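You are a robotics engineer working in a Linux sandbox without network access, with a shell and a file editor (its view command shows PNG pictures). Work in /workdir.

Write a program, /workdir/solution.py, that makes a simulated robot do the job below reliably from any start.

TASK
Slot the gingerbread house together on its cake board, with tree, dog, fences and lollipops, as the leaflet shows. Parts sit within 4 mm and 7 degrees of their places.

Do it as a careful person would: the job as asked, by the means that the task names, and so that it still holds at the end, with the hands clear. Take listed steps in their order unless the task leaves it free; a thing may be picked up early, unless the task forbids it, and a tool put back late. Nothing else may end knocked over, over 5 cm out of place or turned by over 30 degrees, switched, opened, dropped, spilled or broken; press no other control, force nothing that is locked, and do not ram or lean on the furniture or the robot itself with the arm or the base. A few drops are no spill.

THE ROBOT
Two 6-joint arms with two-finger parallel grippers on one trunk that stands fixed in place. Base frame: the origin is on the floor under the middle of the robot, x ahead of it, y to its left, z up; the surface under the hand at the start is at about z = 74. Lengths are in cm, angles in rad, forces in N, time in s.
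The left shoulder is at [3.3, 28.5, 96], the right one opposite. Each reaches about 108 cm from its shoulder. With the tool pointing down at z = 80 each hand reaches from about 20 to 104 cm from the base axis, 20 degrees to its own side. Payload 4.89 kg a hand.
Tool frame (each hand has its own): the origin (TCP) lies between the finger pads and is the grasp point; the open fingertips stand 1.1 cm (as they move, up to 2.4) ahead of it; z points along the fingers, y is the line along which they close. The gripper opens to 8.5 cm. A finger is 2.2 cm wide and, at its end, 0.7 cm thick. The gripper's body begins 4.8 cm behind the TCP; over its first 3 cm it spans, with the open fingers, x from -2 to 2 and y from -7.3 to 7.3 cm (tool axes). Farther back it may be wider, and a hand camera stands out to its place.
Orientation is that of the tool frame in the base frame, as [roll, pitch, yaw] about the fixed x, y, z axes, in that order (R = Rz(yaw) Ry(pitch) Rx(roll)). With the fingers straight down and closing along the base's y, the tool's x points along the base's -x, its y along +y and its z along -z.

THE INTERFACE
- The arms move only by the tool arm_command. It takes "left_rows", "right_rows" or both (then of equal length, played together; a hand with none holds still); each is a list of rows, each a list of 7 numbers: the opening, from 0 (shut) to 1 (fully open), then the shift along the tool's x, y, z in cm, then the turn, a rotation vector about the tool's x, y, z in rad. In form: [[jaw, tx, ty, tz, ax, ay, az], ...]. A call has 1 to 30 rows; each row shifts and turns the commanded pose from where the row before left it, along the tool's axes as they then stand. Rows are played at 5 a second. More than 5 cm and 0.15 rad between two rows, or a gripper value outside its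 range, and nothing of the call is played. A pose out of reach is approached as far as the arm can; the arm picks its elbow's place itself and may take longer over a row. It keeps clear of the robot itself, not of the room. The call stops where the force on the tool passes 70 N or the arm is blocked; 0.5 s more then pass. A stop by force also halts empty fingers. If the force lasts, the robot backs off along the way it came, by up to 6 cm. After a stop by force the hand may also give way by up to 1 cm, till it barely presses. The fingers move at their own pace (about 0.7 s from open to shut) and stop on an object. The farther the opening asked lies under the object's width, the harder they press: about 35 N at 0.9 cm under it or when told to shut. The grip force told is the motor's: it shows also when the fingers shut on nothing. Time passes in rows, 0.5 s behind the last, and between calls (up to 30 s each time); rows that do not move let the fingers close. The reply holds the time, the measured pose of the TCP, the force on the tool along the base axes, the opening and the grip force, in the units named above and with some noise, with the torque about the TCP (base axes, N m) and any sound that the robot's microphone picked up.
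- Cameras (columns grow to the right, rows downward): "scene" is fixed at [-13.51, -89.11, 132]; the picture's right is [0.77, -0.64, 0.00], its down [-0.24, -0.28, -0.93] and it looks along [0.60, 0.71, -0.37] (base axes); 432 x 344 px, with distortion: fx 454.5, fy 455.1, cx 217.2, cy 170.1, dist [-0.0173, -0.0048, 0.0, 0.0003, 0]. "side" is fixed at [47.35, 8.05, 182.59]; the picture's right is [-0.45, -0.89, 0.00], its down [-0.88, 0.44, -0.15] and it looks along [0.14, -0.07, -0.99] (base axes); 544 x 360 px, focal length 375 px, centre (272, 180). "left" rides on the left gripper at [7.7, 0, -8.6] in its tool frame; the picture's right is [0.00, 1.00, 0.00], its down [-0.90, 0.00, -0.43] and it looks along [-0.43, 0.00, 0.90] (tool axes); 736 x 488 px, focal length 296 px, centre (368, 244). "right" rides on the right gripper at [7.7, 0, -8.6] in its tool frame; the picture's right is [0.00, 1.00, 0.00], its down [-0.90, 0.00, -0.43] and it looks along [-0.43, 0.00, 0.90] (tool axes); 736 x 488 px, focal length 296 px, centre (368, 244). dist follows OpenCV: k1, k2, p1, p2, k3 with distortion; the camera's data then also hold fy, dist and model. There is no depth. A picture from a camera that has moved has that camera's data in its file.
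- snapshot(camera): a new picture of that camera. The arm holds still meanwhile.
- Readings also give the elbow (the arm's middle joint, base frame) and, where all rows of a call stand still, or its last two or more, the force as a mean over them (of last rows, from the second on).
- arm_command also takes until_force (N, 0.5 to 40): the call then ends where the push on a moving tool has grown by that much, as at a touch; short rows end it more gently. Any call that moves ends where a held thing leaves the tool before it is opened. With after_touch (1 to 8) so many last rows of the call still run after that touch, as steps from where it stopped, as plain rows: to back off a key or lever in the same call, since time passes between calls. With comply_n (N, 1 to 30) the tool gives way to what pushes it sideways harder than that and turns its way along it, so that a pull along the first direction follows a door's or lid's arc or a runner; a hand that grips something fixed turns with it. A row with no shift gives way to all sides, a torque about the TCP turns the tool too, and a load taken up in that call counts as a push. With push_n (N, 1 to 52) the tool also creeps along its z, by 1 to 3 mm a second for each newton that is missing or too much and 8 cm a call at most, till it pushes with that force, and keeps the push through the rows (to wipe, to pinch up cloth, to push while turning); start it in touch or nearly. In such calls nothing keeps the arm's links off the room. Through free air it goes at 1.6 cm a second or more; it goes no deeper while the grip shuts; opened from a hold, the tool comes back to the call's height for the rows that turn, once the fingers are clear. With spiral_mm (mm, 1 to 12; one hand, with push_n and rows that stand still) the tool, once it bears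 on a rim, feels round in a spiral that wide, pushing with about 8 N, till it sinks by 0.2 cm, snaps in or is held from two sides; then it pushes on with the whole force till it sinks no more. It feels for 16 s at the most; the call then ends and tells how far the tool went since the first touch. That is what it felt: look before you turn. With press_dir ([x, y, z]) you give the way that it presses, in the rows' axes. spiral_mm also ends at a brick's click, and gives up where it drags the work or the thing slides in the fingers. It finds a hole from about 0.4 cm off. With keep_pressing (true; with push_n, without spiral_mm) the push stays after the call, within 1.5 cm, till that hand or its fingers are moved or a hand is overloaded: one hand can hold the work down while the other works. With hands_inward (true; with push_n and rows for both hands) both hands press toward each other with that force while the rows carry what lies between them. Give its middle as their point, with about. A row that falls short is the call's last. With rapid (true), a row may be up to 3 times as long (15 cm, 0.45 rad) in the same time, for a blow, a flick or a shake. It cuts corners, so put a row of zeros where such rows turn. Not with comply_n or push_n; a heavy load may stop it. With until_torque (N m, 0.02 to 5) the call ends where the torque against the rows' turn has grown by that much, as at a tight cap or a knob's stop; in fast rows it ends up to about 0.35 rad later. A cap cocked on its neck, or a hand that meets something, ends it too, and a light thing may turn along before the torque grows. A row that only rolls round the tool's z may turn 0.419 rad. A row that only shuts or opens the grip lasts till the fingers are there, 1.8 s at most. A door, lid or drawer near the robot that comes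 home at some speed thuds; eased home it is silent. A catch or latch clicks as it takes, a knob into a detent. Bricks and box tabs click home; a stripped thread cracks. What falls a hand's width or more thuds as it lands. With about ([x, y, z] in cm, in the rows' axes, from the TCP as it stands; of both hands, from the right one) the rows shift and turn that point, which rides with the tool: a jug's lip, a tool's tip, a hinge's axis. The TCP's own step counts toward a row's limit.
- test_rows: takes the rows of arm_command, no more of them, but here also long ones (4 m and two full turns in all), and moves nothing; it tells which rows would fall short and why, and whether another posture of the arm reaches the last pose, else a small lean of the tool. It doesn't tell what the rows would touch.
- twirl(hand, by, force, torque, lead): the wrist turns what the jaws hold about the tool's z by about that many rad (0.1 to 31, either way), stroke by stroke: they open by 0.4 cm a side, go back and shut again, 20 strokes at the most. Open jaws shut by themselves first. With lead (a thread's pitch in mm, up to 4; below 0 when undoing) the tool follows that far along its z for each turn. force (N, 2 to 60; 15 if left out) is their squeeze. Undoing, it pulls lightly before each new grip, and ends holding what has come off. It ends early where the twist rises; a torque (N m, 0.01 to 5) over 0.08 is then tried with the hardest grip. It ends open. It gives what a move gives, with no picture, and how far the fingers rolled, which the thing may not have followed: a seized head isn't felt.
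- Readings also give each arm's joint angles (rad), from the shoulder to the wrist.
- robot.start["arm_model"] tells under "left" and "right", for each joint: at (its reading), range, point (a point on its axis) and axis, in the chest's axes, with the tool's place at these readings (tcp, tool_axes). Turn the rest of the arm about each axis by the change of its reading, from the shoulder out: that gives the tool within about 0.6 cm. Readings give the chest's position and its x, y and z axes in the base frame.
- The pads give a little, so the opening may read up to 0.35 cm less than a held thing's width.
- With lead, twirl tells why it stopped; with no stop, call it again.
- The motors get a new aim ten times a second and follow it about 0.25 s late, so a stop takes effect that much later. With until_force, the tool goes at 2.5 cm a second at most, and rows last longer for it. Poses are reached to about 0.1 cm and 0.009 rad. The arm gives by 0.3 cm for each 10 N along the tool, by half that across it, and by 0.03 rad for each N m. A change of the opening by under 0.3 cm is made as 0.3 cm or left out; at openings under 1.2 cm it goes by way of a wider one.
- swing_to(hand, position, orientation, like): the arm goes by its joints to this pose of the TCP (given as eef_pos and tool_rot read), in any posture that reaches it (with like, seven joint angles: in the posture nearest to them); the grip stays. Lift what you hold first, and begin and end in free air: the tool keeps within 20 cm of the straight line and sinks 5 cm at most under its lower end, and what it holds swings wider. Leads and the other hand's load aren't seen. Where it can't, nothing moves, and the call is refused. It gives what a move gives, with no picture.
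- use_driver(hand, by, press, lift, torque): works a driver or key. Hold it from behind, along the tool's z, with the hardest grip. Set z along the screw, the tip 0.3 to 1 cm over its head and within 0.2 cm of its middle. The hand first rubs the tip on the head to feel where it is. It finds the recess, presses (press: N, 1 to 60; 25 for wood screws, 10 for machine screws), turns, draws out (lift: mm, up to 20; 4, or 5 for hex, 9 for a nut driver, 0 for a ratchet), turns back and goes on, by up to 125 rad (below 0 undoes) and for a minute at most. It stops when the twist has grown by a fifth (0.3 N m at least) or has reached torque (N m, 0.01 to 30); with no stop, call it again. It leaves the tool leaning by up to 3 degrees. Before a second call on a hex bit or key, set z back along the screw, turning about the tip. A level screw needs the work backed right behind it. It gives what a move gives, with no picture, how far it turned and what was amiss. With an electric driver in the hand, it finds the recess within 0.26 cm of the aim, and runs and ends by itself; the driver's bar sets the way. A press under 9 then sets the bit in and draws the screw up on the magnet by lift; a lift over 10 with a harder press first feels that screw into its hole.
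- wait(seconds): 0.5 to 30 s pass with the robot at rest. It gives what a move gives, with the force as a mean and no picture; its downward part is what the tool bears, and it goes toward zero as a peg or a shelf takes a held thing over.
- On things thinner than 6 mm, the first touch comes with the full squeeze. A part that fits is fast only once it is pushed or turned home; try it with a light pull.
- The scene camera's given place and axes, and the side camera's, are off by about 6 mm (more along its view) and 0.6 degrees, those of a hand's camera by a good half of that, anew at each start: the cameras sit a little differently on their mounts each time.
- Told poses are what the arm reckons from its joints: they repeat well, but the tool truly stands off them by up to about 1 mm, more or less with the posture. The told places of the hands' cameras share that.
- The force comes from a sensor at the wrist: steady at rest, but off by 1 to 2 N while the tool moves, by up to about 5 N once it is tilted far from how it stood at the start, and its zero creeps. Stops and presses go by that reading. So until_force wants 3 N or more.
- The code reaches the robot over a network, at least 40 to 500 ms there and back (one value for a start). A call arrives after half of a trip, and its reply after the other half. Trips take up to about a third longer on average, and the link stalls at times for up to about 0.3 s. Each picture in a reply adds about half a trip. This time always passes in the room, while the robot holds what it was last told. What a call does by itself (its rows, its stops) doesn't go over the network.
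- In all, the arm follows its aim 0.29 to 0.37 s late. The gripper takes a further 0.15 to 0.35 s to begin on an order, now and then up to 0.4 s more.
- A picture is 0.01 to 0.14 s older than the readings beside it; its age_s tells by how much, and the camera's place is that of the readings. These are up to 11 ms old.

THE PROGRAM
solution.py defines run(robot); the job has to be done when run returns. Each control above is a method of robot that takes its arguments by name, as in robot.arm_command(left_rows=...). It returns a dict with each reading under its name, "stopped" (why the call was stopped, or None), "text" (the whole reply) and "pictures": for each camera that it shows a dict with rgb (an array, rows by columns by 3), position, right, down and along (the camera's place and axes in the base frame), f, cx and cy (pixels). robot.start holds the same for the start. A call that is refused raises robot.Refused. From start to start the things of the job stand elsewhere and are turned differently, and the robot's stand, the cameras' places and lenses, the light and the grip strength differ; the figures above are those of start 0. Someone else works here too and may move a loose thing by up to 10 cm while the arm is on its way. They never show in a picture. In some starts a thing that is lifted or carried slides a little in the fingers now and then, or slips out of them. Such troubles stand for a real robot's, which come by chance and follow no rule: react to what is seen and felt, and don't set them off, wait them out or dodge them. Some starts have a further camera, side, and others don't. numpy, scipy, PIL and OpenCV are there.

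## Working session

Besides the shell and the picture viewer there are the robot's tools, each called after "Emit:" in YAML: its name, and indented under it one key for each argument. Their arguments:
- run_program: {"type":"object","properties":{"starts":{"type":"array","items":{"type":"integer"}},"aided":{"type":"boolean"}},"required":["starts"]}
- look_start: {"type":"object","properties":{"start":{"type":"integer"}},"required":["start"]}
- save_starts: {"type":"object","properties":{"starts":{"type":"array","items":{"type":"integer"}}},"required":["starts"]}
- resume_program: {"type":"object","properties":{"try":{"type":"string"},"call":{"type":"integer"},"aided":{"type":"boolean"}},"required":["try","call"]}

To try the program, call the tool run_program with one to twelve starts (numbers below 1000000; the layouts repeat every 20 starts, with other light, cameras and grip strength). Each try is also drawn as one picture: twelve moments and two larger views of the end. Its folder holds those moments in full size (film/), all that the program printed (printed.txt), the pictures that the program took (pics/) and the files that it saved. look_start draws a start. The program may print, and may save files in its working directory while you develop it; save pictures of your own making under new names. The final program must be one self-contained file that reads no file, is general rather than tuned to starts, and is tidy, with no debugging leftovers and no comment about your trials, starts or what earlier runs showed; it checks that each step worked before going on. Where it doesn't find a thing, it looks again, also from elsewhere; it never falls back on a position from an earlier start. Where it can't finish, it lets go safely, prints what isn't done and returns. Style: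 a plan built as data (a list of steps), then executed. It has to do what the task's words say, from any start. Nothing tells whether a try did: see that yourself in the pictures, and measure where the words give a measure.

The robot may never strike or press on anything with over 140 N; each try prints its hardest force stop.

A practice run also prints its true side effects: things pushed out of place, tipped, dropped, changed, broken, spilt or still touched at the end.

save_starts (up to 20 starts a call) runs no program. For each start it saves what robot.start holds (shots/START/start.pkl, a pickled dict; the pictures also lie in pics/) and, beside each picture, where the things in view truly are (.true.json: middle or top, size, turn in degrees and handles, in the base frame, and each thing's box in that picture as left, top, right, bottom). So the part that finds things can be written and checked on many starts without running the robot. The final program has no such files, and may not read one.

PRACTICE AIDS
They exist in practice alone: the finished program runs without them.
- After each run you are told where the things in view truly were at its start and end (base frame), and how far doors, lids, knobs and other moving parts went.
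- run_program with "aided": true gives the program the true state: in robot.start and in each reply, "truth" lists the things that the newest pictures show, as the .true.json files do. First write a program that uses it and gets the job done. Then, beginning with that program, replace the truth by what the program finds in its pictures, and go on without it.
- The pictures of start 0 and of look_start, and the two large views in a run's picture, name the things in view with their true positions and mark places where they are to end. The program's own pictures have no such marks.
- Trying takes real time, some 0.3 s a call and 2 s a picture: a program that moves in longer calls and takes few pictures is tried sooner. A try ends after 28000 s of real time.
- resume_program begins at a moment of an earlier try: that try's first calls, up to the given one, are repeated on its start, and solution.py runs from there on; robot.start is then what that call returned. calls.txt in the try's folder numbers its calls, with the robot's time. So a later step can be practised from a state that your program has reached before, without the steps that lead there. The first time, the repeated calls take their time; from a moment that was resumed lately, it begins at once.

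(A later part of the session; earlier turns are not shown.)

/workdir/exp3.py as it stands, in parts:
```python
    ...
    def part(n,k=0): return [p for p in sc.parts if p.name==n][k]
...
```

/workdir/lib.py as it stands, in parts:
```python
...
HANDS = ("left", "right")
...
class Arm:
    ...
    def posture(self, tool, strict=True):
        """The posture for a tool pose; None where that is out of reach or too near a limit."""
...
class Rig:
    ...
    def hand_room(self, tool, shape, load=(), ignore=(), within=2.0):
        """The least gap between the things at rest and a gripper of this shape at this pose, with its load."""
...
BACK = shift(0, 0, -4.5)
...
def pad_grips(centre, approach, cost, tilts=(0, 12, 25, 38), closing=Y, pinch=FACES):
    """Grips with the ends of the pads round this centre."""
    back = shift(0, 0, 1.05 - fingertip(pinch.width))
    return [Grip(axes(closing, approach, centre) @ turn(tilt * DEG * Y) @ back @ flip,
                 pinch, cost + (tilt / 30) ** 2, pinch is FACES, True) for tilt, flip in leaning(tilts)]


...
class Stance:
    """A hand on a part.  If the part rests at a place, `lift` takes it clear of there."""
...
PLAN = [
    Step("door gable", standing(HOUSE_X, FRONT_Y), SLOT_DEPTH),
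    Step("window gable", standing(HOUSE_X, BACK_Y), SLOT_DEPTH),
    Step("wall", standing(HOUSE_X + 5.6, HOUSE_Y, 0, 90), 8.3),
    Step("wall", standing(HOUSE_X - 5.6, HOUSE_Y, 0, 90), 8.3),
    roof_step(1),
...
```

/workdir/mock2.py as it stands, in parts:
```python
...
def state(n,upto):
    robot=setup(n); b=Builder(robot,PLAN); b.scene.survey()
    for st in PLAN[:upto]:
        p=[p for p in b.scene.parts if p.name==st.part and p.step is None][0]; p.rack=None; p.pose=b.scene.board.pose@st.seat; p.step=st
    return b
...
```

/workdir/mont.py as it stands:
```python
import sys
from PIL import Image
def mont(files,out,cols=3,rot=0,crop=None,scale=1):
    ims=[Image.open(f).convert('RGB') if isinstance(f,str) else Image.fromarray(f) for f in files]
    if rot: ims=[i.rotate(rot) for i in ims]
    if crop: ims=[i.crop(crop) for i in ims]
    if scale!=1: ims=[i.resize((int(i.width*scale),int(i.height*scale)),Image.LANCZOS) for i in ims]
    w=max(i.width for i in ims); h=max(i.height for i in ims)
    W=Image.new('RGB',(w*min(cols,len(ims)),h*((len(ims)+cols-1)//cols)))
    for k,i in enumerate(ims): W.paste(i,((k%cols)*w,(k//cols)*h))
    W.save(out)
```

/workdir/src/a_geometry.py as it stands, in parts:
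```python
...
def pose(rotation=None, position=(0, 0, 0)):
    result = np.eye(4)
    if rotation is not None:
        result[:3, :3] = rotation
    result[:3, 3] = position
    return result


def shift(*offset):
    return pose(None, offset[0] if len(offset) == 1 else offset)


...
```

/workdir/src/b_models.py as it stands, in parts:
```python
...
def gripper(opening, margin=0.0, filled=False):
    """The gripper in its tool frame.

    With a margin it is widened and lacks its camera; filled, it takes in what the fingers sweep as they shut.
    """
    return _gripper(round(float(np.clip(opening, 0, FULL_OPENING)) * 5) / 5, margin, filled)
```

View /workdir/pics/a.png

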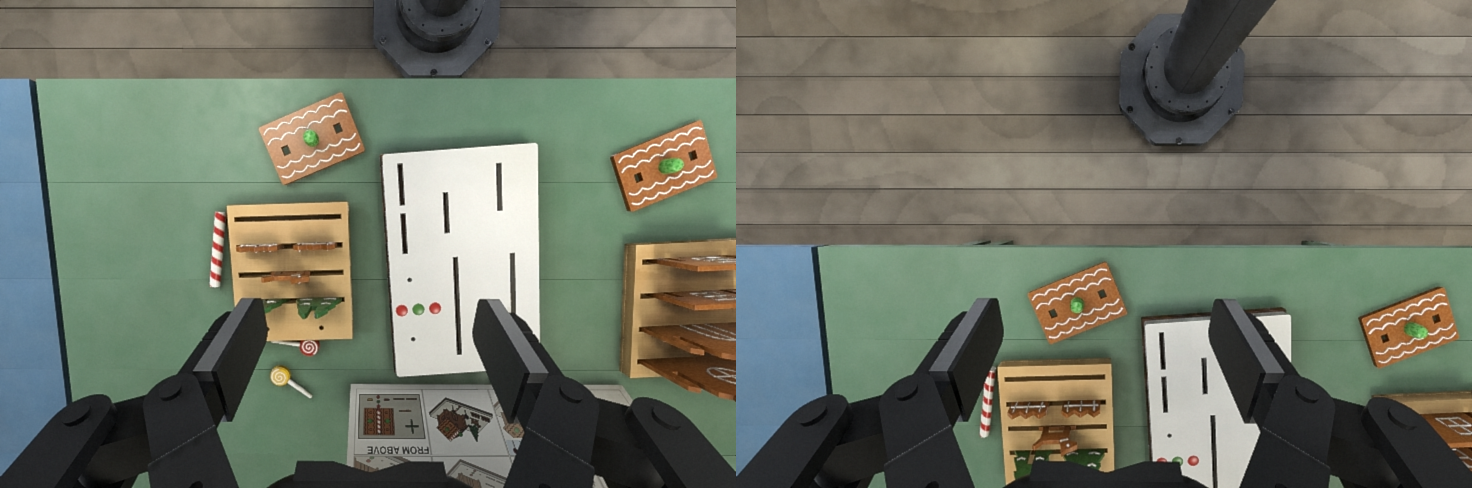

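```bash
cd /workdir && cat > t21.py <<'EOF'
from mock2 import *
b=state(12,2); pl=b.planner; rig=b.rig
st=PLAN[2]; part=[p for p in b.scene.parts if p.name=='wall'][0]
seats=[b.scene.board.pose@st.seat@t for t in part.kind.alike]; print(seats[0][:3,3], rig.arms['right'].base, rig.arms['right'].hand, rig.arms['right'].link, rig.arms['right'].upper,rig.arms['right'].fore)
for x,z in ((0,5.55),(1.8,5.55),(-1.8,5.55),(0,6.0),(-1.8,6.0),(3.8,5.6),(-3.8,5.6),(5.5,6.2),(-5.5,6.2),(5.6,5),(-5.6,5)):
  for tilt in (0,12,25,38,45,52,60,70):
    out=[]
    for g in pad_grips((x,0,z),-Z,0,(tilt,)):
        tool=seats[0]@g.tool
        for h in HANDS:
            P=[rig.arms[h].posture(t,False) for t in (tool,tool@BACK,shift(9.3*Z)@tool)]
            bend=min(p[2] for p in P)
            if bend>0.1:
                s=Stance(h,g,0,seats[0],9.3*Z); out.append(f"{h[0]} bend {bend:.2f} ta {np.sin(P[0][4]):.2f} ok {int(all(map(rig.arms[h].allows,P)))} room {rig.hand_room(tool,gripper(1.3),(),[part],2):.2f}")
    if out: print(x,z,tilt,out)
EOF
python3 t21.py | cut -c1-170
```

```text
[90.476 -6.898 76.6  ] [  6.   -42.    95.99] 24.209480000000006 9.998732505424924 42.49961224917138 39.20384658856843
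0 5.55 12 ['r bend 0.15 ta 0.98 ok 0 room 0.63', 'r bend 0.15 ta 0.98 ok 0 room 0.63']
0 5.55 25 ['r bend 0.44 ta 0.91 ok 1 room -0.55', 'r bend 0.44 ta 0.91 ok 1 room -0.55']
0 5.55 38 ['r bend 0.58 ta 0.79 ok 1 room -0.63', 'r bend 0.58 ta 0.79 ok 1 room -0.63', 'l bend 0.40 ta 0.81 ok 1 room -0.63', 'l bend 0.40 ta 0.81 ok 1 room -0.63']
0 5.55 45 ['r bend 0.63 ta 0.71 ok 1 room -0.63', 'r bend 0.63 ta 0.71 ok 1 room -0.63', 'l bend 0.53 ta 0.73 ok 1 room -0.63', 'l bend 0.53 ta 0.73 ok 1 room -0.63']
0 5.55 52 ['r bend 0.68 ta 0.62 ok 1 room -0.63', 'r bend 0.68 ta 0.62 ok 1 room -0.63', 'l bend 0.62 ta 0.65 ok 1 room -0.63', 'l bend 0.62 ta 0.65 ok 1 room -0.63']
0 5.55 60 ['r bend 0.71 ta 0.50 ok 1 room -0.63', 'r bend 0.71 ta 0.50 ok 1 room -0.63', 'l bend 0.69 ta 0.54 ok 1 room -0.63', 'l bend 0.69 ta 0.54 ok 1 room -0.63']
0 5.55 70 ['r bend 0.72 ta 0.35 ok 0 room -0.84', 'r bend 0.72 ta 0.35 ok 0 room -0.54', 'l bend 0.66 ta 0.39 ok 0 room -0.54', 'l bend 0.66 ta 0.39 ok 0 room -0.54']
1.8 5.55 25 ['r bend 0.39 ta 0.91 ok 1 room 0.41', 'r bend 0.39 ta 0.91 ok 1 room 0.41']
1.8 5.55 38 ['r bend 0.56 ta 0.79 ok 1 room -0.54', 'r bend 0.56 ta 0.79 ok 1 room -0.54', 'l bend 0.48 ta 0.81 ok 1 room -0.64', 'l bend 0.48 ta 0.81 ok 1 room -0.64']
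1.8 5.55 45 ['r bend 0.62 ta 0.71 ok 1 room -0.57', 'r bend 0.62 ta 0.71 ok 1 room -0.57', 'l bend 0.60 ta 0.73 ok 1 room -0.64', 'l bend 0.60 ta 0.73 ok 1 room -0.64']
1.8 5.55 52 ['r bend 0.67 ta 0.62 ok 1 room -0.61', 'r bend 0.67 ta 0.62 ok 1 room -0.61', 'l bend 0.68 ta 0.64 ok 1 room -0.63', 'l bend 0.68 ta 0.64 ok 1 room -0.63']
1.8 5.55 60 ['r bend 0.70 ta 0.50 ok 1 room -0.61', 'r bend 0.70 ta 0.50 ok 1 room -0.61', 'l bend 0.74 ta 0.53 ok 1 room -0.40', 'l bend 0.74 ta 0.53 ok 1 room -0.40']
1.8 5.55 70 ['r bend 0.72 ta 0.35 ok 0 room -0.72', 'r bend 0.72 ta 0.35 ok 0 room -0.61', 'l bend 0.72 ta 0.38 ok 0 room -0.40', 'l bend 0.72 ta 0.38 ok 0 room -0.40']
-1.8 5.55 12 ['r bend 0.26 ta 0.98 ok 0 room -0.64', 'r bend 0.26 ta 0.98 ok 0 room -0.64']
-1.8 5.55 25 ['r bend 0.47 ta 0.91 ok 1 room -0.64', 'r bend 0.47 ta 0.91 ok 1 room -0.64']
-1.8 5.55 38 ['r bend 0.60 ta 0.79 ok 1 room -0.64', 'r bend 0.60 ta 0.79 ok 1 room -0.64', 'l bend 0.28 ta 0.81 ok 0 room -0.54', 'l bend 0.28 ta 0.81 ok 0 room -0.54']
-1.8 5.55 45 ['r bend 0.65 ta 0.71 ok 1 room -0.64', 'r bend 0.65 ta 0.71 ok 1 room -0.64', 'l bend 0.45 ta 0.74 ok 1 room -0.57', 'l bend 0.45 ta 0.74 ok 1 room -0.57']
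-1.8 5.55 52 ['r bend 0.68 ta 0.62 ok 1 room -0.63', 'r bend 0.68 ta 0.62 ok 1 room -0.63', 'l bend 0.56 ta 0.65 ok 1 room -0.61', 'l bend 0.56 ta 0.65 ok 1 room -0.61']
-1.8 5.55 60 ['r bend 0.71 ta 0.51 ok 1 room -0.40', 'r bend 0.71 ta 0.51 ok 1 room -0.40', 'l bend 0.62 ta 0.54 ok 1 room -0.61', 'l bend 0.62 ta 0.54 ok 1 room -0.61']
-1.8 5.55 70 ['r bend 0.71 ta 0.36 ok 0 room -0.40', 'r bend 0.71 ta 0.36 ok 0 room -0.40', 'l bend 0.58 ta 0.40 ok 0 room -0.61', 'l bend 0.58 ta 0.40 ok 0 room -0.61']
0 6.0 12 ['r bend 0.11 ta 0.98 ok 0 room 0.72', 'r bend 0.11 ta 0.98 ok 0 room 0.72']
0 6.0 25 ['r bend 0.43 ta 0.91 ok 1 room -0.47', 'r bend 0.43 ta 0.91 ok 1 room -0.47']
0 6.0 38 ['r bend 0.57 ta 0.79 ok 1 room -0.63', 'r bend 0.57 ta 0.79 ok 1 room -0.63', 'l bend 0.39 ta 0.81 ok 1 room -0.63', 'l bend 0.39 ta 0.81 ok 1 room -0.63']
0 6.0 45 ['r bend 0.63 ta 0.71 ok 1 room -0.63', 'r bend 0.63 ta 0.71 ok 1 room -0.63', 'l bend 0.53 ta 0.73 ok 1 room -0.63', 'l bend 0.53 ta 0.73 ok 1 room -0.63']
0 6.0 52 ['r bend 0.67 ta 0.62 ok 1 room -0.63', 'r bend 0.67 ta 0.62 ok 1 room -0.63', 'l bend 0.62 ta 0.65 ok 1 room -0.63', 'l bend 0.62 ta 0.65 ok 1 room -0.63']
0 6.0 60 ['r bend 0.70 ta 0.50 ok 1 room -0.63', 'r bend 0.70 ta 0.50 ok 1 room -0.63', 'l bend 0.68 ta 0.54 ok 1 room -0.63', 'l bend 0.68 ta 0.54 ok 1 room -0.63']
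0 6.0 70 ['r bend 0.72 ta 0.35 ok 0 room -0.62', 'r bend 0.72 ta 0.35 ok 0 room -0.62', 'l bend 0.66 ta 0.39 ok 0 room -0.62', 'l bend 0.66 ta 0.39 ok 0 room -0.62']
-1.8 6.0 12 ['r bend 0.23 ta 0.98 ok 0 room -0.56', 'r bend 0.23 ta 0.98 ok 0 room -0.56']
-1.8 6.0 25 ['r bend 0.46 ta 0.91 ok 1 room -0.64', 'r bend 0.46 ta 0.91 ok 1 room -0.64']
-1.8 6.0 38 ['r bend 0.59 ta 0.79 ok 1 room -0.64', 'r bend 0.59 ta 0.79 ok 1 room -0.64', 'l bend 0.27 ta 0.81 ok 0 room -0.52', 'l bend 0.27 ta 0.81 ok 0 room -0.52']
-1.8 6.0 45 ['r bend 0.64 ta 0.71 ok 1 room -0.64', 'r bend 0.64 ta 0.71 ok 1 room -0.64', 'l bend 0.45 ta 0.74 ok 1 room -0.64', 'l bend 0.45 ta 0.74 ok 1 room -0.64']
-1.8 6.0 52 ['r bend 0.68 ta 0.62 ok 1 room -0.64', 'r bend 0.68 ta 0.62 ok 1 room -0.64', 'l bend 0.55 ta 0.65 ok 1 room -0.62', 'l bend 0.55 ta 0.65 ok 1 room -0.62']
-1.8 6.0 60 ['r bend 0.71 ta 0.51 ok 1 room -0.64', 'r bend 0.71 ta 0.51 ok 1 room -0.64', 'l bend 0.62 ta 0.54 ok 1 room -0.61', 'l bend 0.62 ta 0.54 ok 1 room -0.61']
-1.8 6.0 70 ['r bend 0.71 ta 0.36 ok 0 room -0.40', 'r bend 0.71 ta 0.36 ok 0 room -0.40', 'l bend 0.59 ta 0.40 ok 0 room -0.62', 'l bend 0.59 ta 0.40 ok 0 room -0.62']
3.8 5.6 25 ['r bend 0.33 ta 0.91 ok 1 room -0.40', 'r bend 0.33 ta 0.91 ok 1 room -0.40', 'l bend 0.22 ta 0.92 ok 0 room -0.53', 'l bend 0.22 ta 0.92 ok 0 room -0.53']
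3.8 5.6 38 ['r bend 0.53 ta 0.79 ok 1 room -0.40', 'r bend 0.53 ta 0.79 ok 1 room -0.40', 'l bend 0.56 ta 0.80 ok 1 room -0.40', 'l bend 0.56 ta 0.80 ok 1 room -0.40']
3.8 5.6 45 ['r bend 0.60 ta 0.71 ok 1 room -0.75', 'r bend 0.60 ta 0.71 ok 1 room -0.75', 'l bend 0.66 ta 0.73 ok 1 room -0.40', 'l bend 0.66 ta 0.73 ok 1 room -0.40']
3.8 5.6 52 ['r bend 0.65 ta 0.62 ok 1 room -1.47', 'r bend 0.65 ta 0.62 ok 1 room -1.47', 'l bend 0.73 ta 0.64 ok 1 room -0.40', 'l bend 0.73 ta 0.64 ok 1 room -0.40']
3.8 5.6 60 ['r bend 0.69 ta 0.50 ok 1 room -1.49', 'r bend 0.69 ta 0.50 ok 1 room -1.49', 'l bend 0.79 ta 0.52 ok 1 room -0.40', 'l bend 0.79 ta 0.52 ok 1 room -0.40']
3.8 5.6 70 ['r bend 0.72 ta 0.35 ok 0 room -1.37', 'r bend 0.72 ta 0.35 ok 0 room -1.37', 'l bend 0.78 ta 0.37 ok 0 room -0.40', 'l bend 0.78 ta 0.37 ok 0 room -0.40']
-3.8 5.6 12 ['r bend 0.33 ta 0.98 ok 1 room -0.60', 'r bend 0.33 ta 0.98 ok 1 room -0.60']
-3.8 5.6 25 ['r bend 0.50 ta 0.91 ok 1 room -0.53', 'r bend 0.50 ta 0.91 ok 1 room -0.53']
-3.8 5.6 38 ['r bend 0.61 ta 0.79 ok 1 room -0.40', 'r bend 0.61 ta 0.79 ok 1 room -0.40']
-3.8 5.6 45 ['r bend 0.66 ta 0.71 ok 1 room -0.40', 'r bend 0.66 ta 0.71 ok 1 room -0.40', 'l bend 0.34 ta 0.74 ok 1 room -0.75', 'l bend 0.34 ta 0.74 ok 1 room -0.75']
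-3.8 5.6 52 ['r bend 0.69 ta 0.62 ok 1 room -0.40', 'r bend 0.69 ta 0.62 ok 1 room -0.40', 'l bend 0.47 ta 0.66 ok 1 room -1.47', 'l bend 0.47 ta 0.66 ok 1 room -1.47']
-3.8 5.6 60 ['r bend 0.71 ta 0.51 ok 1 room -0.40', 'r bend 0.71 ta 0.51 ok 1 room -0.40', 'l bend 0.54 ta 0.55 ok 1 room -1.49', 'l bend 0.54 ta 0.55 ok 1 room -1.49']
-3.8 5.6 70 ['r bend 0.69 ta 0.37 ok 0 room -0.40', 'r bend 0.69 ta 0.37 ok 0 room -0.40', 'l bend 0.49 ta 0.41 ok 0 room -1.37', 'l bend 0.49 ta 0.41 ok 0 room -1.37']
5.5 6.2 25 ['r bend 0.24 ta 0.91 ok 0 room -0.57', 'r bend 0.24 ta 0.91 ok 0 room -0.57', 'l bend 0.33 ta 0.91 ok 1 room -0.29', 'l bend 0.33 ta 0.91 ok 1 room -0.29']
5.5 6.2 38 ['r bend 0.48 ta 0.79 ok 1 room -0.57', 'r bend 0.48 ta 0.79 ok 1 room -0.57', 'l bend 0.61 ta 0.80 ok 1 room -0.33', 'l bend 0.61 ta 0.80 ok 1 room -0.33']
5.5 6.2 45 ['r bend 0.56 ta 0.71 ok 1 room -0.49', 'r bend 0.56 ta 0.71 ok 1 room -0.49', 'l bend 0.70 ta 0.72 ok 1 room -0.33', 'l bend 0.70 ta 0.72 ok 1 room -0.33']
5.5 6.2 52 ['r bend 0.62 ta 0.62 ok 1 room -0.63', 'r bend 0.62 ta 0.62 ok 1 room -0.63', 'l bend 0.77 ta 0.63 ok 1 room -0.34', 'l bend 0.77 ta 0.63 ok 1 room -0.34']
5.5 6.2 60 ['r bend 0.67 ta 0.50 ok 1 room -1.28', 'r bend 0.67 ta 0.50 ok 1 room -1.28', 'l bend 0.83 ta 0.52 ok 1 room -0.31', 'l bend 0.83 ta 0.52 ok 1 room -0.31']
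5.5 6.2 70 ['r bend 0.71 ta 0.34 ok 0 room -1.48', 'r bend 0.71 ta 0.34 ok 0 room -1.48', 'l bend 0.83 ta 0.37 ok 0 room -0.22', 'l bend 0.83 ta 0.37 ok 0 room -0.22']
-5.5 6.2 12 ['r bend 0.36 ta 0.98 ok 1 room -0.15', 'r bend 0.36 ta 0.98 ok 1 room -0.15']
-5.5 6.2 25 ['r bend 0.51 ta 0.91 ok 1 room -0.29', 'r bend 0.51 ta 0.91 ok 1 room -0.29']
-5.5 6.2 38 ['r bend 0.61 ta 0.79 ok 1 room -0.33', 'r bend 0.61 ta 0.79 ok 1 room -0.33']
-5.5 6.2 45 ['r bend 0.65 ta 0.71 ok 1 room -0.33', 'r bend 0.65 ta 0.71 ok 1 room -0.33', 'l bend 0.17 ta 0.74 ok 0 room -0.49', 'l bend 0.17 ta 0.74 ok 0 room -0.49']
-5.5 6.2 52 ['r bend 0.68 ta 0.62 ok 1 room -0.34', 'r bend 0.68 ta 0.62 ok 1 room -0.34', 'l bend 0.37 ta 0.66 ok 1 room -0.63', 'l bend 0.37 ta 0.66 ok 1 room -0.63']
-5.5 6.2 60 ['r bend 0.70 ta 0.51 ok 1 room -0.31', 'r bend 0.70 ta 0.51 ok 1 room -0.31', 'l bend 0.46 ta 0.56 ok 1 room -1.28', 'l bend 0.46 ta 0.56 ok 1 room -1.28']
-5.5 6.2 70 ['r bend 0.67 ta 0.37 ok 0 room -0.22', 'r bend 0.67 ta 0.37 ok 0 room -0.22', 'l bend 0.39 ta 0.42 ok 0 room -1.48', 'l bend 0.39 ta 0.42 ok 0 room -1.48']
5.6 5 25 ['r bend 0.28 ta 0.91 ok 0 room -0.63', 'r bend 0.28 ta 0.91 ok 0 room -0.63', 'l bend 0.37 ta 0.91 ok 1 room -0.19', 'l bend 0.37 ta 0.91 ok 1 room -0.19']
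5.6 5 38 ['r bend 0.50 ta 0.79 ok 1 room -0.63', 'r bend 0.50 ta 0.79 ok 1 room -0.63', 'l bend 0.63 ta 0.80 ok 1 room -0.27', 'l bend 0.63 ta 0.80 ok 1 room -0.27']
5.6 5 45 ['r bend 0.58 ta 0.71 ok 1 room -0.61', 'r bend 0.58 ta 0.71 ok 1 room -0.61', 'l bend 0.71 ta 0.72 ok 1 room -0.27', 'l bend 0.71 ta 0.72 ok 1 room -0.27']
5.6 5 52 ['r bend 0.64 ta 0.62 ok 1 room -0.79', 'r bend 0.64 ta 0.62 ok 1 room -0.79', 'l bend 0.78 ta 0.63 ok 1 room -0.26', 'l bend 0.78 ta 0.63 ok 1 room -0.26']
5.6 5 60 ['r bend 0.68 ta 0.50 ok 1 room -1.18', 'r bend 0.68 ta 0.50 ok 1 room -1.18', 'l bend 0.83 ta 0.52 ok 1 room -0.21', 'l bend 0.83 ta 0.52 ok 1 room -0.21']
5.6 5 70 ['r bend 0.72 ta 0.34 ok 0 room -1.48', 'r bend 0.72 ta 0.34 ok 0 room -1.48', 'l bend 0.83 ta 0.37 ok 0 room -0.12', 'l bend 0.83 ta 0.37 ok 0 room -0.12']
-5.6 5 0 ['r bend 0.15 ta 1.00 ok 0 room -0.63', 'r bend 0.15 ta 1.00 ok 0 room -0.63']
-5.6 5 12 ['r bend 0.40 ta 0.98 ok 1 room -0.05', 'r bend 0.40 ta 0.98 ok 1 room -0.05']
-5.6 5 25 ['r bend 0.54 ta 0.91 ok 1 room -0.19', 'r bend 0.54 ta 0.91 ok 1 room -0.19']
-5.6 5 38 ['r bend 0.64 ta 0.79 ok 1 room -0.27', 'r bend 0.64 ta 0.79 ok 1 room -0.27']
-5.6 5 45 ['r bend 0.67 ta 0.71 ok 1 room -0.27', 'r bend 0.67 ta 0.71 ok 1 room -0.27', 'l bend 0.20 ta 0.74 ok 0 room -0.61', 'l bend 0.20 ta 0.74 ok 0 room -0.61']
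-5.6 5 52 ['r bend 0.70 ta 0.62 ok 1 room -0.26', 'r bend 0.70 ta 0.62 ok 1 room -0.26', 'l bend 0.38 ta 0.66 ok 1 room -0.79', 'l bend 0.38 ta 0.66 ok 1 room -0.79']
-5.6 5 60 ['r bend 0.71 ta 0.51 ok 1 room -0.21', 'r bend 0.71 ta 0.51 ok 1 room -0.21', 'l bend 0.45 ta 0.56 ok 1 room -1.18', 'l bend 0.45 ta 0.56 ok 1 room -1.18']
-5.6 5 70 ['r bend 0.67 ta 0.37 ok 0 room -0.52', 'r bend 0.67 ta 0.37 ok 0 room -0.12', 'l bend 0.36 ta 0.42 ok 0 room -1.48', 'l bend 0.36 ta 0.42 ok 0 room -1.48']
```

```bash
cd /workdir && wc -l src/*.py && cat src/d_motion.py
```

```text
   282 src/a_geometry.py
   114 src/b_models.py
   375 src/c_vision.py
   383 src/d_motion.py
   168 src/e_kit.py
   348 src/f_scene.py
   210 src/g_planner.py
   286 src/h_builder.py
    41 src/i_plan.py
  2207 total


# ----------------------------------------------------------------- motion

HANDS = ("left", "right")
DOWN = pose(np.diag([-1.0, 1.0, -1.0]))
DETOURS = 400
ROOM = 2.2


class Trouble(Exception):
    """A step didn't work out."""


def other(hand):
    return HANDS[hand == "left"]


def from_reading(position, angles):
    roll, pitch, yaw = angles
    return shift(position) @ turn(yaw * Z) @ turn(pitch * Y) @ turn(roll * X)


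class Arm:
    """The kinematics of one arm, elbow up.

    A posture is: pan, the upper arm's lean, the elbow's bend, the lean of the
    wrist's link, the tool's angle to the shoulder's axis, and the tool's roll.
    """

    def __init__(self, model, chest):
        base, shoulder, _, elbow, wrist, knuckle, flange = np.array(model["point"]) + chest
        tool_z = np.array(model["axis"][6]) * np.sign(np.array(model["axis"][6]) @ (model["tcp"] + chest - flange))
        side = unit(np.array(model["axis"][1]))
        self.base = base
        self.upper_offset, self.fore_offset, self.wrist_offset = (np.array([shoulder, elbow, knuckle]) - base) @ side
        self.upper = np.linalg.norm(np.cross(elbow - shoulder, side))
        self.fore = np.linalg.norm(np.cross(wrist - elbow, side))
        self.link = np.linalg.norm(np.cross(flange - knuckle, tool_z))
        self.hand = (model["tcp"] + chest - knuckle) @ tool_z
        self.ranges = np.array(model["range"])

    def posture(self, tool, strict=True):
        """The posture for a tool pose; None where that is out of reach or too near a limit."""
        tool_z = tool[:3, 2]
        centre = tool[:3, 3] - self.hand * tool_z - self.base
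        pan = np.arctan2(centre[1], centre[0]) - np.arcsin(np.clip(self.wrist_offset / np.hypot(*centre[:2]), -1, 1))
        out, side = np.array([np.cos(pan), np.sin(pan), 0]), np.array([-np.sin(pan), np.cos(pan), 0])
        link_axis = unit(np.cross(tool_z, side))
        radial, height = (centre - self.link * link_axis) @ out, centre[2] - self.link * link_axis[2]
        cosine = (radial ** 2 + height ** 2 - self.upper ** 2 - self.fore ** 2) / (2 * self.upper * self.fore)
        bend = np.arccos(np.clip(cosine, -1, 1))
        lean = np.arctan2(radial, height) - np.arctan2(self.fore * np.sin(bend), self.upper + self.fore * np.cos(bend))
        roll = np.arctan2(np.cross(link_axis, -tool[:3, 0]) @ tool_z, -link_axis @ tool[:3, 0])
        result = np.array([pan, lean, bend, np.arctan2(link_axis @ out, link_axis[2]), np.arccos(tool_z @ side), roll])
        return result if not strict or self.allows(result) else None

    def allows(self, posture):
        _, lean, bend, link_lean, tool_angle, roll = posture
        wrist = lean + bend + np.pi / 2 - link_lean
        return (0.3 < bend < self.ranges[3][1] - 0.25 and self.ranges[1][0] + 0.2 < lean < self.ranges[1][1] - 0.2
                and 0.1 < wrist < 3.4 and np.sin(tool_angle) > 0.4 and abs(roll) < self.ranges[6][1] - 0.1)

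    def strain(self, *tools):
        """How awkward the worst of these tool poses is for the arm; infinite if one is out of reach."""
        postures = [self.posture(tool) for tool in tools]
        if any(posture is None for posture in postures):
            return np.inf
        return max(3 * max(0.6 - bend, 0) + 3 * max(0.75 - np.sin(tool_angle), 0) + 0.1 * abs(roll)
                   + max(abs(roll) - 2.4, 0) for _, _, bend, _, tool_angle, roll in postures)

    def detours(self, first, last, passable, tries):
        """Grows random branches from both ends of a move and yields ways that join them."""
        random, trees = np.random.default_rng(0), ([[first]], [[last]])
        for side in itertools.islice(itertools.cycle((0, 1)), tries):
            branch = trees[side][random.integers(len(trees[side]))]
            posture = branch[-1] + random.normal(size=6) * (0.12, 0.15, 0.2, 0.15, 0.15, 0.3)
            if self.allows(posture) and passable(branch[-1], posture):
                trees[side].append(branch + [posture])
                for far in (trees[1 - side][0], trees[1 - side][-1]):
                    if passable(posture, far[-1]):
                        yield (branch + [posture] + far[::-1])[::1 - 2 * side]

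    def _chain(self, posture):
        pan, lean, bend, link_lean, tool_angle, _ = posture
        out, side = np.array([np.cos(pan), np.sin(pan), 0]), np.array([-np.sin(pan), np.cos(pan), 0])
        upper, fore, link_axis = (np.sin(a) * out + np.cos(a) * Z for a in (lean, lean + bend, link_lean))
        elbow = self.base + self.upper * upper
        tool_z = np.cos(tool_angle) * side + np.sin(tool_angle) * np.cross(side, link_axis)
        return side, elbow, elbow + self.fore * fore, link_axis, tool_z

    def tool(self, posture):
        side, _, wrist, link_axis, tool_z = self._chain(posture)
        position = wrist + self.wrist_offset * side + self.link * link_axis + self.hand * tool_z
        return axes(np.cross(link_axis, tool_z), tool_z, position) @ turn(posture[5] * Z)

    def balls(self, posture):
        """Balls that cover the arm up to the gripper, as rows of centre and radius."""
        side, elbow, wrist, link_axis, tool_z = self._chain(posture)
        knuckle = wrist + self.wrist_offset * side
        centre = knuckle + self.link * link_axis
        inward = np.sign(self.wrist_offset) * side
        rods = [(self.base + self.upper_offset * side, elbow + self.upper_offset * side, 7.0, 6),
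                (elbow + self.fore_offset * side, wrist + self.fore_offset * side, 5.2, 9),
                (wrist - 2 * inward, knuckle, 4.8, 4), (knuckle - 2 * link_axis, centre, 4.8, 4),
                (centre - 2 * tool_z, centre + 9 * tool_z, 4.6, 4)]
        return np.vstack([np.c_[np.linspace(a, b, count), np.full(count, radius)] for a, b, radius, count in rods])


class Rig:
    """The robot and what it knows of the things around it."""

    def __init__(self, robot):
        self.robot = robot
        self.reading = robot.start
        chest = np.array(robot.start["chest position"])
        self.arms = {hand: Arm(robot.start["arm_model"][hand], chest) for hand in HANDS}
        self.aim = {hand: self.tool(hand) for hand in HANDS}
        self.order = {hand: min(self.opening(hand), FULL_OPENING) for hand in HANDS}
        self.nominal = {hand: inverse(self.tool(hand)) @ self._camera(robot.start["pictures"][hand]) for hand in HANDS}
        self.mounts = {hand: Mount(self.nominal[hand]) for hand in HANDS}
        self.bodies = []
        self.floor = TABLE

    # readings

    def tool(self, hand):
        return from_reading(self.reading[f"{hand}_eef_pos"], self.reading[f"{hand}_tool_rot"])

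    def opening(self, hand):
        return self.reading[f"{hand}_grip_width"]

    def force(self, hand):
        return np.array(self.reading[f"{hand}_contact_force"])

    def grip_force(self, hand):
        return self.reading[f"{hand}_grasp_force"]

    def where(self, body):
        return body.pose if body.hand is None else self.tool(body.hand) @ body.pose

    def held(self, hand):
        return [body for body in self.bodies if body.hand == hand]

    @staticmethod
    def _camera(picture):
        return axes(picture["down"], picture["along"], picture["position"])

    def view(self, hand, picture=None):
        picture = picture or self.robot.snapshot(camera=hand)["pictures"][hand]
        return self.view_from(hand, self._camera(picture) @ inverse(self.nominal[hand]), self.opening(hand), picture)

    def view_from(self, hand, tool, opening, picture=None):
        """The view from this tool pose; without a picture it serves to tell what would be in sight."""
        tools = {other(hand): self.tool(other(hand)), hand: tool}
        openings = {other(hand): self.opening(other(hand)), hand: opening}
        openings = {name: width + 0.2 * bool(self.held(name)) for name, width in openings.items()}
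        return View(hand, picture or self.robot.start["pictures"][hand], tools, openings, self.mounts[hand])

    # commands

    def play(self, hand, poses, opening=None, rest=0, **options):
        """Leads the tool through the poses.  Returns False if the robot stopped on the way."""
        if opening is not None:
            self.order[hand] = float(np.clip(opening, 0, FULL_OPENING))
        jaw, rows, last = self.order[hand] / FULL_OPENING, [], self.aim[hand]
        for target in poses:
            distance, angle = gap(last, target)
            count = int(max(distance / 4.5, angle / 0.14)) + 1
            for goal in [between(last, target, (k + 1) / count) for k in range(count)]:
                rows.append([jaw, *map(float, to_step(inverse(last) @ goal))])
                last = goal
        rows += [[jaw, 0, 0, 0, 0, 0, 0]] * rest
        for first in range(0, len(rows), 30):
            self.reading = self.robot.arm_command(**{f"{hand}_rows": rows[first:first + 30]}, **options)
            if self.reading["stopped"]:
                break
        distance, angle = gap(last, self.tool(hand))
        arrived = not self.reading["stopped"] and distance < 0.6 and angle < 0.05
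        self.aim[hand] = last if arrived and "push_n" not in options and "comply_n" not in options else self.tool(hand)
        return arrived

    def line(self, hand, goal, step=3.0, **options):
        """Moves the tool straight to a pose, by so many cm a row."""
        start = self.aim[hand]
        count = int(gap(start, goal)[0] / step) + 1
        return self.play(hand, [between(start, goal, (k + 1) / count) for k in range(count)], **options)

    def set_opening(self, hand, opening):
        self.play(hand, [], opening, rest=5)

    def home_in(self, hand, goal, way, points):
        """Comes to a pose against `way`, again with a correction while points that ride with the tool miss their line.

        Returns the pose that has to be ordered for it.
        """
        order = goal
        for _ in range(4):
            self.line(hand, shift(0.5 * way) @ order, 1.0)
            self.line(hand, order, 0.25, rest=4)
            miss = carry(self.tool(hand), points) - carry(goal, points)
            if np.linalg.norm(np.cross(miss, way), axis=1).max() < 0.03:
                break
            order = order @ between(np.eye(4), inverse(self.tool(hand)) @ goal, 0.8)
        return self.aim[hand]

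    # clearances

    def hand_room(self, tool, shape, load=(), ignore=(), within=2.0):
        """The least gap between the things at rest and a gripper of this shape at this pose, with its load."""
        movers = [(shape, tool)] + [(solid, tool @ offset) for solid, offset in load]
        room = min(within, min(carry(place, solid.skin)[:, 2].min() for solid, place in movers) - self.floor)
        for body in self.bodies:
            if body.hand is None and body not in ignore:
                for solid, place in movers:
                    room = min(room, clearance(solid, place, body.solid, body.pose, max(room, 0.01)))
        return room

    def _balls(self, hand, posture, load):
        """Balls that cover an arm's links, and balls that cover its gripper and its load."""
        tool = self.arms[hand].tool(posture)
        fingers = np.array([[0, 0, -11, 4.6], [0, 3.5, -6, 3.2], [0, -3.5, -6, 3.2], [0, 3, -0.5, 2.8],
                            [0, -3, -0.5, 2.8], [8.4, 0, -10.2, 3.3]])
        extra = [np.r_[carry(tool @ offset, solid.middle), solid.radius] for solid, offset in load]
        return self.arms[hand].balls(posture), np.vstack([np.c_[carry(tool, fingers[:, :3]), fingers[:, 3]], *extra])

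    def load(self, hand):
        return [(body.solid, body.pose) for body in self.held(hand)]

    def arm_room(self, hand, posture):
        """The least gap between the arm's links and the things at rest."""
        balls = self.arms[hand].balls(posture)[6:]
        room = (balls[:, 2] - balls[:, 3]).min() - self.floor
        for body in self.bodies:
            local = carry(inverse(body.pose), balls[:, :3])
            if body.hand is None and np.linalg.norm(local - body.solid.middle, axis=1).min() < body.solid.radius + 9:
                room = min(room, (body.solid.distance(local, 9) - balls[:, 3]).min())
        return room

    def links_room(self, hand, posture, opposite):
        """The least gaps between the two arms: where a link is concerned, and roughly between the hands."""
        def room(a, b):
            return (np.linalg.norm(a[:, None, :3] - b[:, :3], axis=2) - a[:, 3:] - b[:, 3]).min()

        links, end = self._balls(hand, posture, self.load(hand))
        far_links, far_end = self._balls(other(hand), opposite, self.load(other(hand)))
        return min(room(links, far_links), room(links, far_end), room(end, far_links)), room(end, far_end)

    def arms_room(self, hand, posture, shape):
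        """The least gap between this arm and the other one as it stands, with their loads."""
        name = other(hand)
        links, hands = self.links_room(hand, posture, self.arms[name].posture(self.tool(name), False))
        if hands < 3:
            tool = self.arms[hand].tool(posture)
            mine = [(shape, np.eye(4))] + self.load(hand)
            theirs = [(gripper(self.opening(name)), np.eye(4))] + self.load(name)
            hands = min(clearance(a, tool @ a_pose, b, self.tool(name) @ b_pose)
                        for a, a_pose in mine for b, b_pose in theirs)
        return min(links, hands)

    def is_clear(self, hand, posture, shape, room=ROOM):
        return (self.arms_room(hand, posture, shape) > room and self.arm_room(hand, posture) > min(room, 1.5)
                and self.hand_room(self.arms[hand].tool(posture), shape, self.load(hand), within=max(room, 0) + 0.1) > room)

    # paths

    def escape(self, hand, tool, opening, shape, ways):
        """The nearest pose on a straight, clear line from this one where a gripper of that shape has room all round."""
        arm, slim = self.arms[hand], gripper(opening)
        inward = unit((arm.base - tool[:3, 3]) * (1, 1, 0))
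        least = min(self.hand_room(tool, slim, self.load(hand)), 0.6) - 0.3
        back = -tool[:3, 2]
        for way in (*ways, *((Z, back) if self.held(hand) else (back, Z)), unit(Z + 0.5 * inward), unit(Z + 2 * inward)):
            for run in range(21):
                posture = arm.posture(shift(run * way) @ tool, run > 0)
                if posture is None or run and not self.is_clear(hand, posture, slim, least):
                    break
                if self.is_clear(hand, posture, shape):
                    return shift(run * way) @ tool
        return None

    def _stretch(self, hand, first, last):
        arm = self.arms[hand]
        distance, _ = gap(arm.tool(first), arm.tool(last))
        change = np.abs(last - first)
        count = int(max(distance / 2.5, np.linalg.norm([change[0] + change[5], change[3], change[4]]) / 0.1)) + 1
        return [first + (last - first) * (k + 1) / count for k in range(count)]

    def route(self, hand, goal, opening, ways=(), tries=0):
        """Tool poses through free air from near the hand to near the goal, or None; so many detours may be tried."""
        arm, shape = self.arms[hand], gripper(opening, filled=not self.held(hand))
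        start = self.escape(hand, self.aim[hand], self.opening(hand),
                            gripper(max(opening, self.opening(hand)), filled=not self.held(hand)), ways)
        end = None if start is None else self.escape(hand, goal, opening, shape, ways)
        if end is None:
            return None
        first, last = arm.posture(start, False), arm.posture(end, False)

        def through(stops):
            return [p for a, b in zip(stops, stops[1:]) if np.abs(a - b).max() > 1e-3 for p in self._stretch(hand, a, b)]

        def passable(*stops):
            postures = through(stops)
            return all(arm.tool(postures[k])[0, 3] > 25 and self.is_clear(hand, postures[k], shape, ROOM - 0.2)
                       for k in sorted(range(len(postures)), key=lambda k: (k % 4, k)))

        def raised(tool, height):
            for back in (0, 4, 10, 18):
                toward = unit((arm.base - tool[:3, 3]) * (1, 1, 0))
                posture = arm.posture(shift(max(height - tool[2, 3], 0) * Z + back * toward) @ tool)
                if posture is not None:
                    return posture

        low, home = min(start[2, 3], end[2, 3]), arm.posture(self.home(hand))
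        plans = [[first, last]]
        plans += [[first, raised(start, low + rise), raised(end, low + rise), last] for rise in (3, 6, 10, 15, 21, 28)]
        plans += [[first, raised(start, height), home, raised(end, height), last] for height in (low + 6, 104, 112)]
        for stops in itertools.chain(plans, arm.detours(first, last, passable, tries)):
            if all(stop is not None for stop in stops) and passable(*stops):
                return [start] + [arm.tool(posture) for posture in through(stops)[:-1]] + [end]
        return None

    def follow(self, hand, path, goal, opening=None):
        """Goes straight to a route's first pose, sets the fingers, takes the route and goes straight on to the goal."""
        if gap(self.aim[hand], path[0])[0] > 0.1 and not self.line(hand, path[0], 1.5):
            return False
        if gap(path[-1], goal)[0] < 0.1:
            return self.play(hand, path, opening, rest=4)
        return self.play(hand, path, opening, rest=1) and self.line(hand, goal, 1.5, rest=4)

    def home(self, hand):
        return shift(44, 40 if hand == "left" else -40, 104) @ DOWN

    def travel(self, hand, goal, opening=None, ways=()):
        """Takes the hand to a pose; the other arm, if it is empty, makes way where it has to.

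        Close to things it moves in straight lines, along one of the `ways` if it may be.
        """
        name, width = other(hand), opening or self.opening(hand)
        posture = self.arms[hand].posture(goal)
        if posture is None:
            raise Trouble(f"the {hand} hand can't reach where it has to go")
        free = self.held(name) or self.arms_room(hand, posture, gripper(width)) > ROOM
        path = self.route(hand, goal, width, ways) if free else None
        if path is None:
            if not self.held(name):
                self.park(name)
            path = self.route(hand, goal, width, ways, DETOURS)
        if path is None:
            raise Trouble(f"the {hand} hand finds no clear way")
        if not self.follow(hand, path, goal, opening):
            raise Trouble(f"the {hand} hand didn't get there: {self.reading['stopped'] or 'it fell short'}")

    def park(self, hand):
        if max(gap(self.aim[hand], self.home(hand))) < 0.01:
            return True
        path = self.route(hand, self.home(hand), self.opening(hand), tries=DETOURS)
        return bool(path) and self.follow(hand, path, self.home(hand))

    def make_way(self, hand, tools, opening):
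        """Parks the other arm if this one would come too near it at one of the tool poses."""
        postures = [self.arms[hand].posture(tool, False) for tool in tools]
        if min(self.arms_room(hand, posture, gripper(opening)) for posture in postures) < 2 and not self.park(other(hand)):
            raise Trouble(f"the {other(hand)} arm can't make way")

    @contextlib.contextmanager
    def keeping_high(self):
        """Keeps the hands above anything that may stand on the table unseen."""
        for hand in HANDS:
            if self.tool(hand)[2, 3] < 100:
                self.park(hand)
        self.floor = TABLE + 16
        try:
            yield
        finally:
            self.floor = TABLE

    def viewpoint(self, hand, target, distance, azimuth, dip, roll=0.0):
        """The tool pose whose camera looks at the target toward this azimuth, dipping so far under the level."""
        along = np.array([np.cos(azimuth) * np.cos(dip), np.sin(azimuth) * np.cos(dip), -np.sin(dip)])
        right = np.array([-np.sin(azimuth), np.cos(azimuth), 0])
        camera = axes(np.cross(along, right), along, target - distance * along) @ turn(roll * Z) @ turn(-0.15 * X)
        return camera @ inverse(self.nominal[hand])
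```

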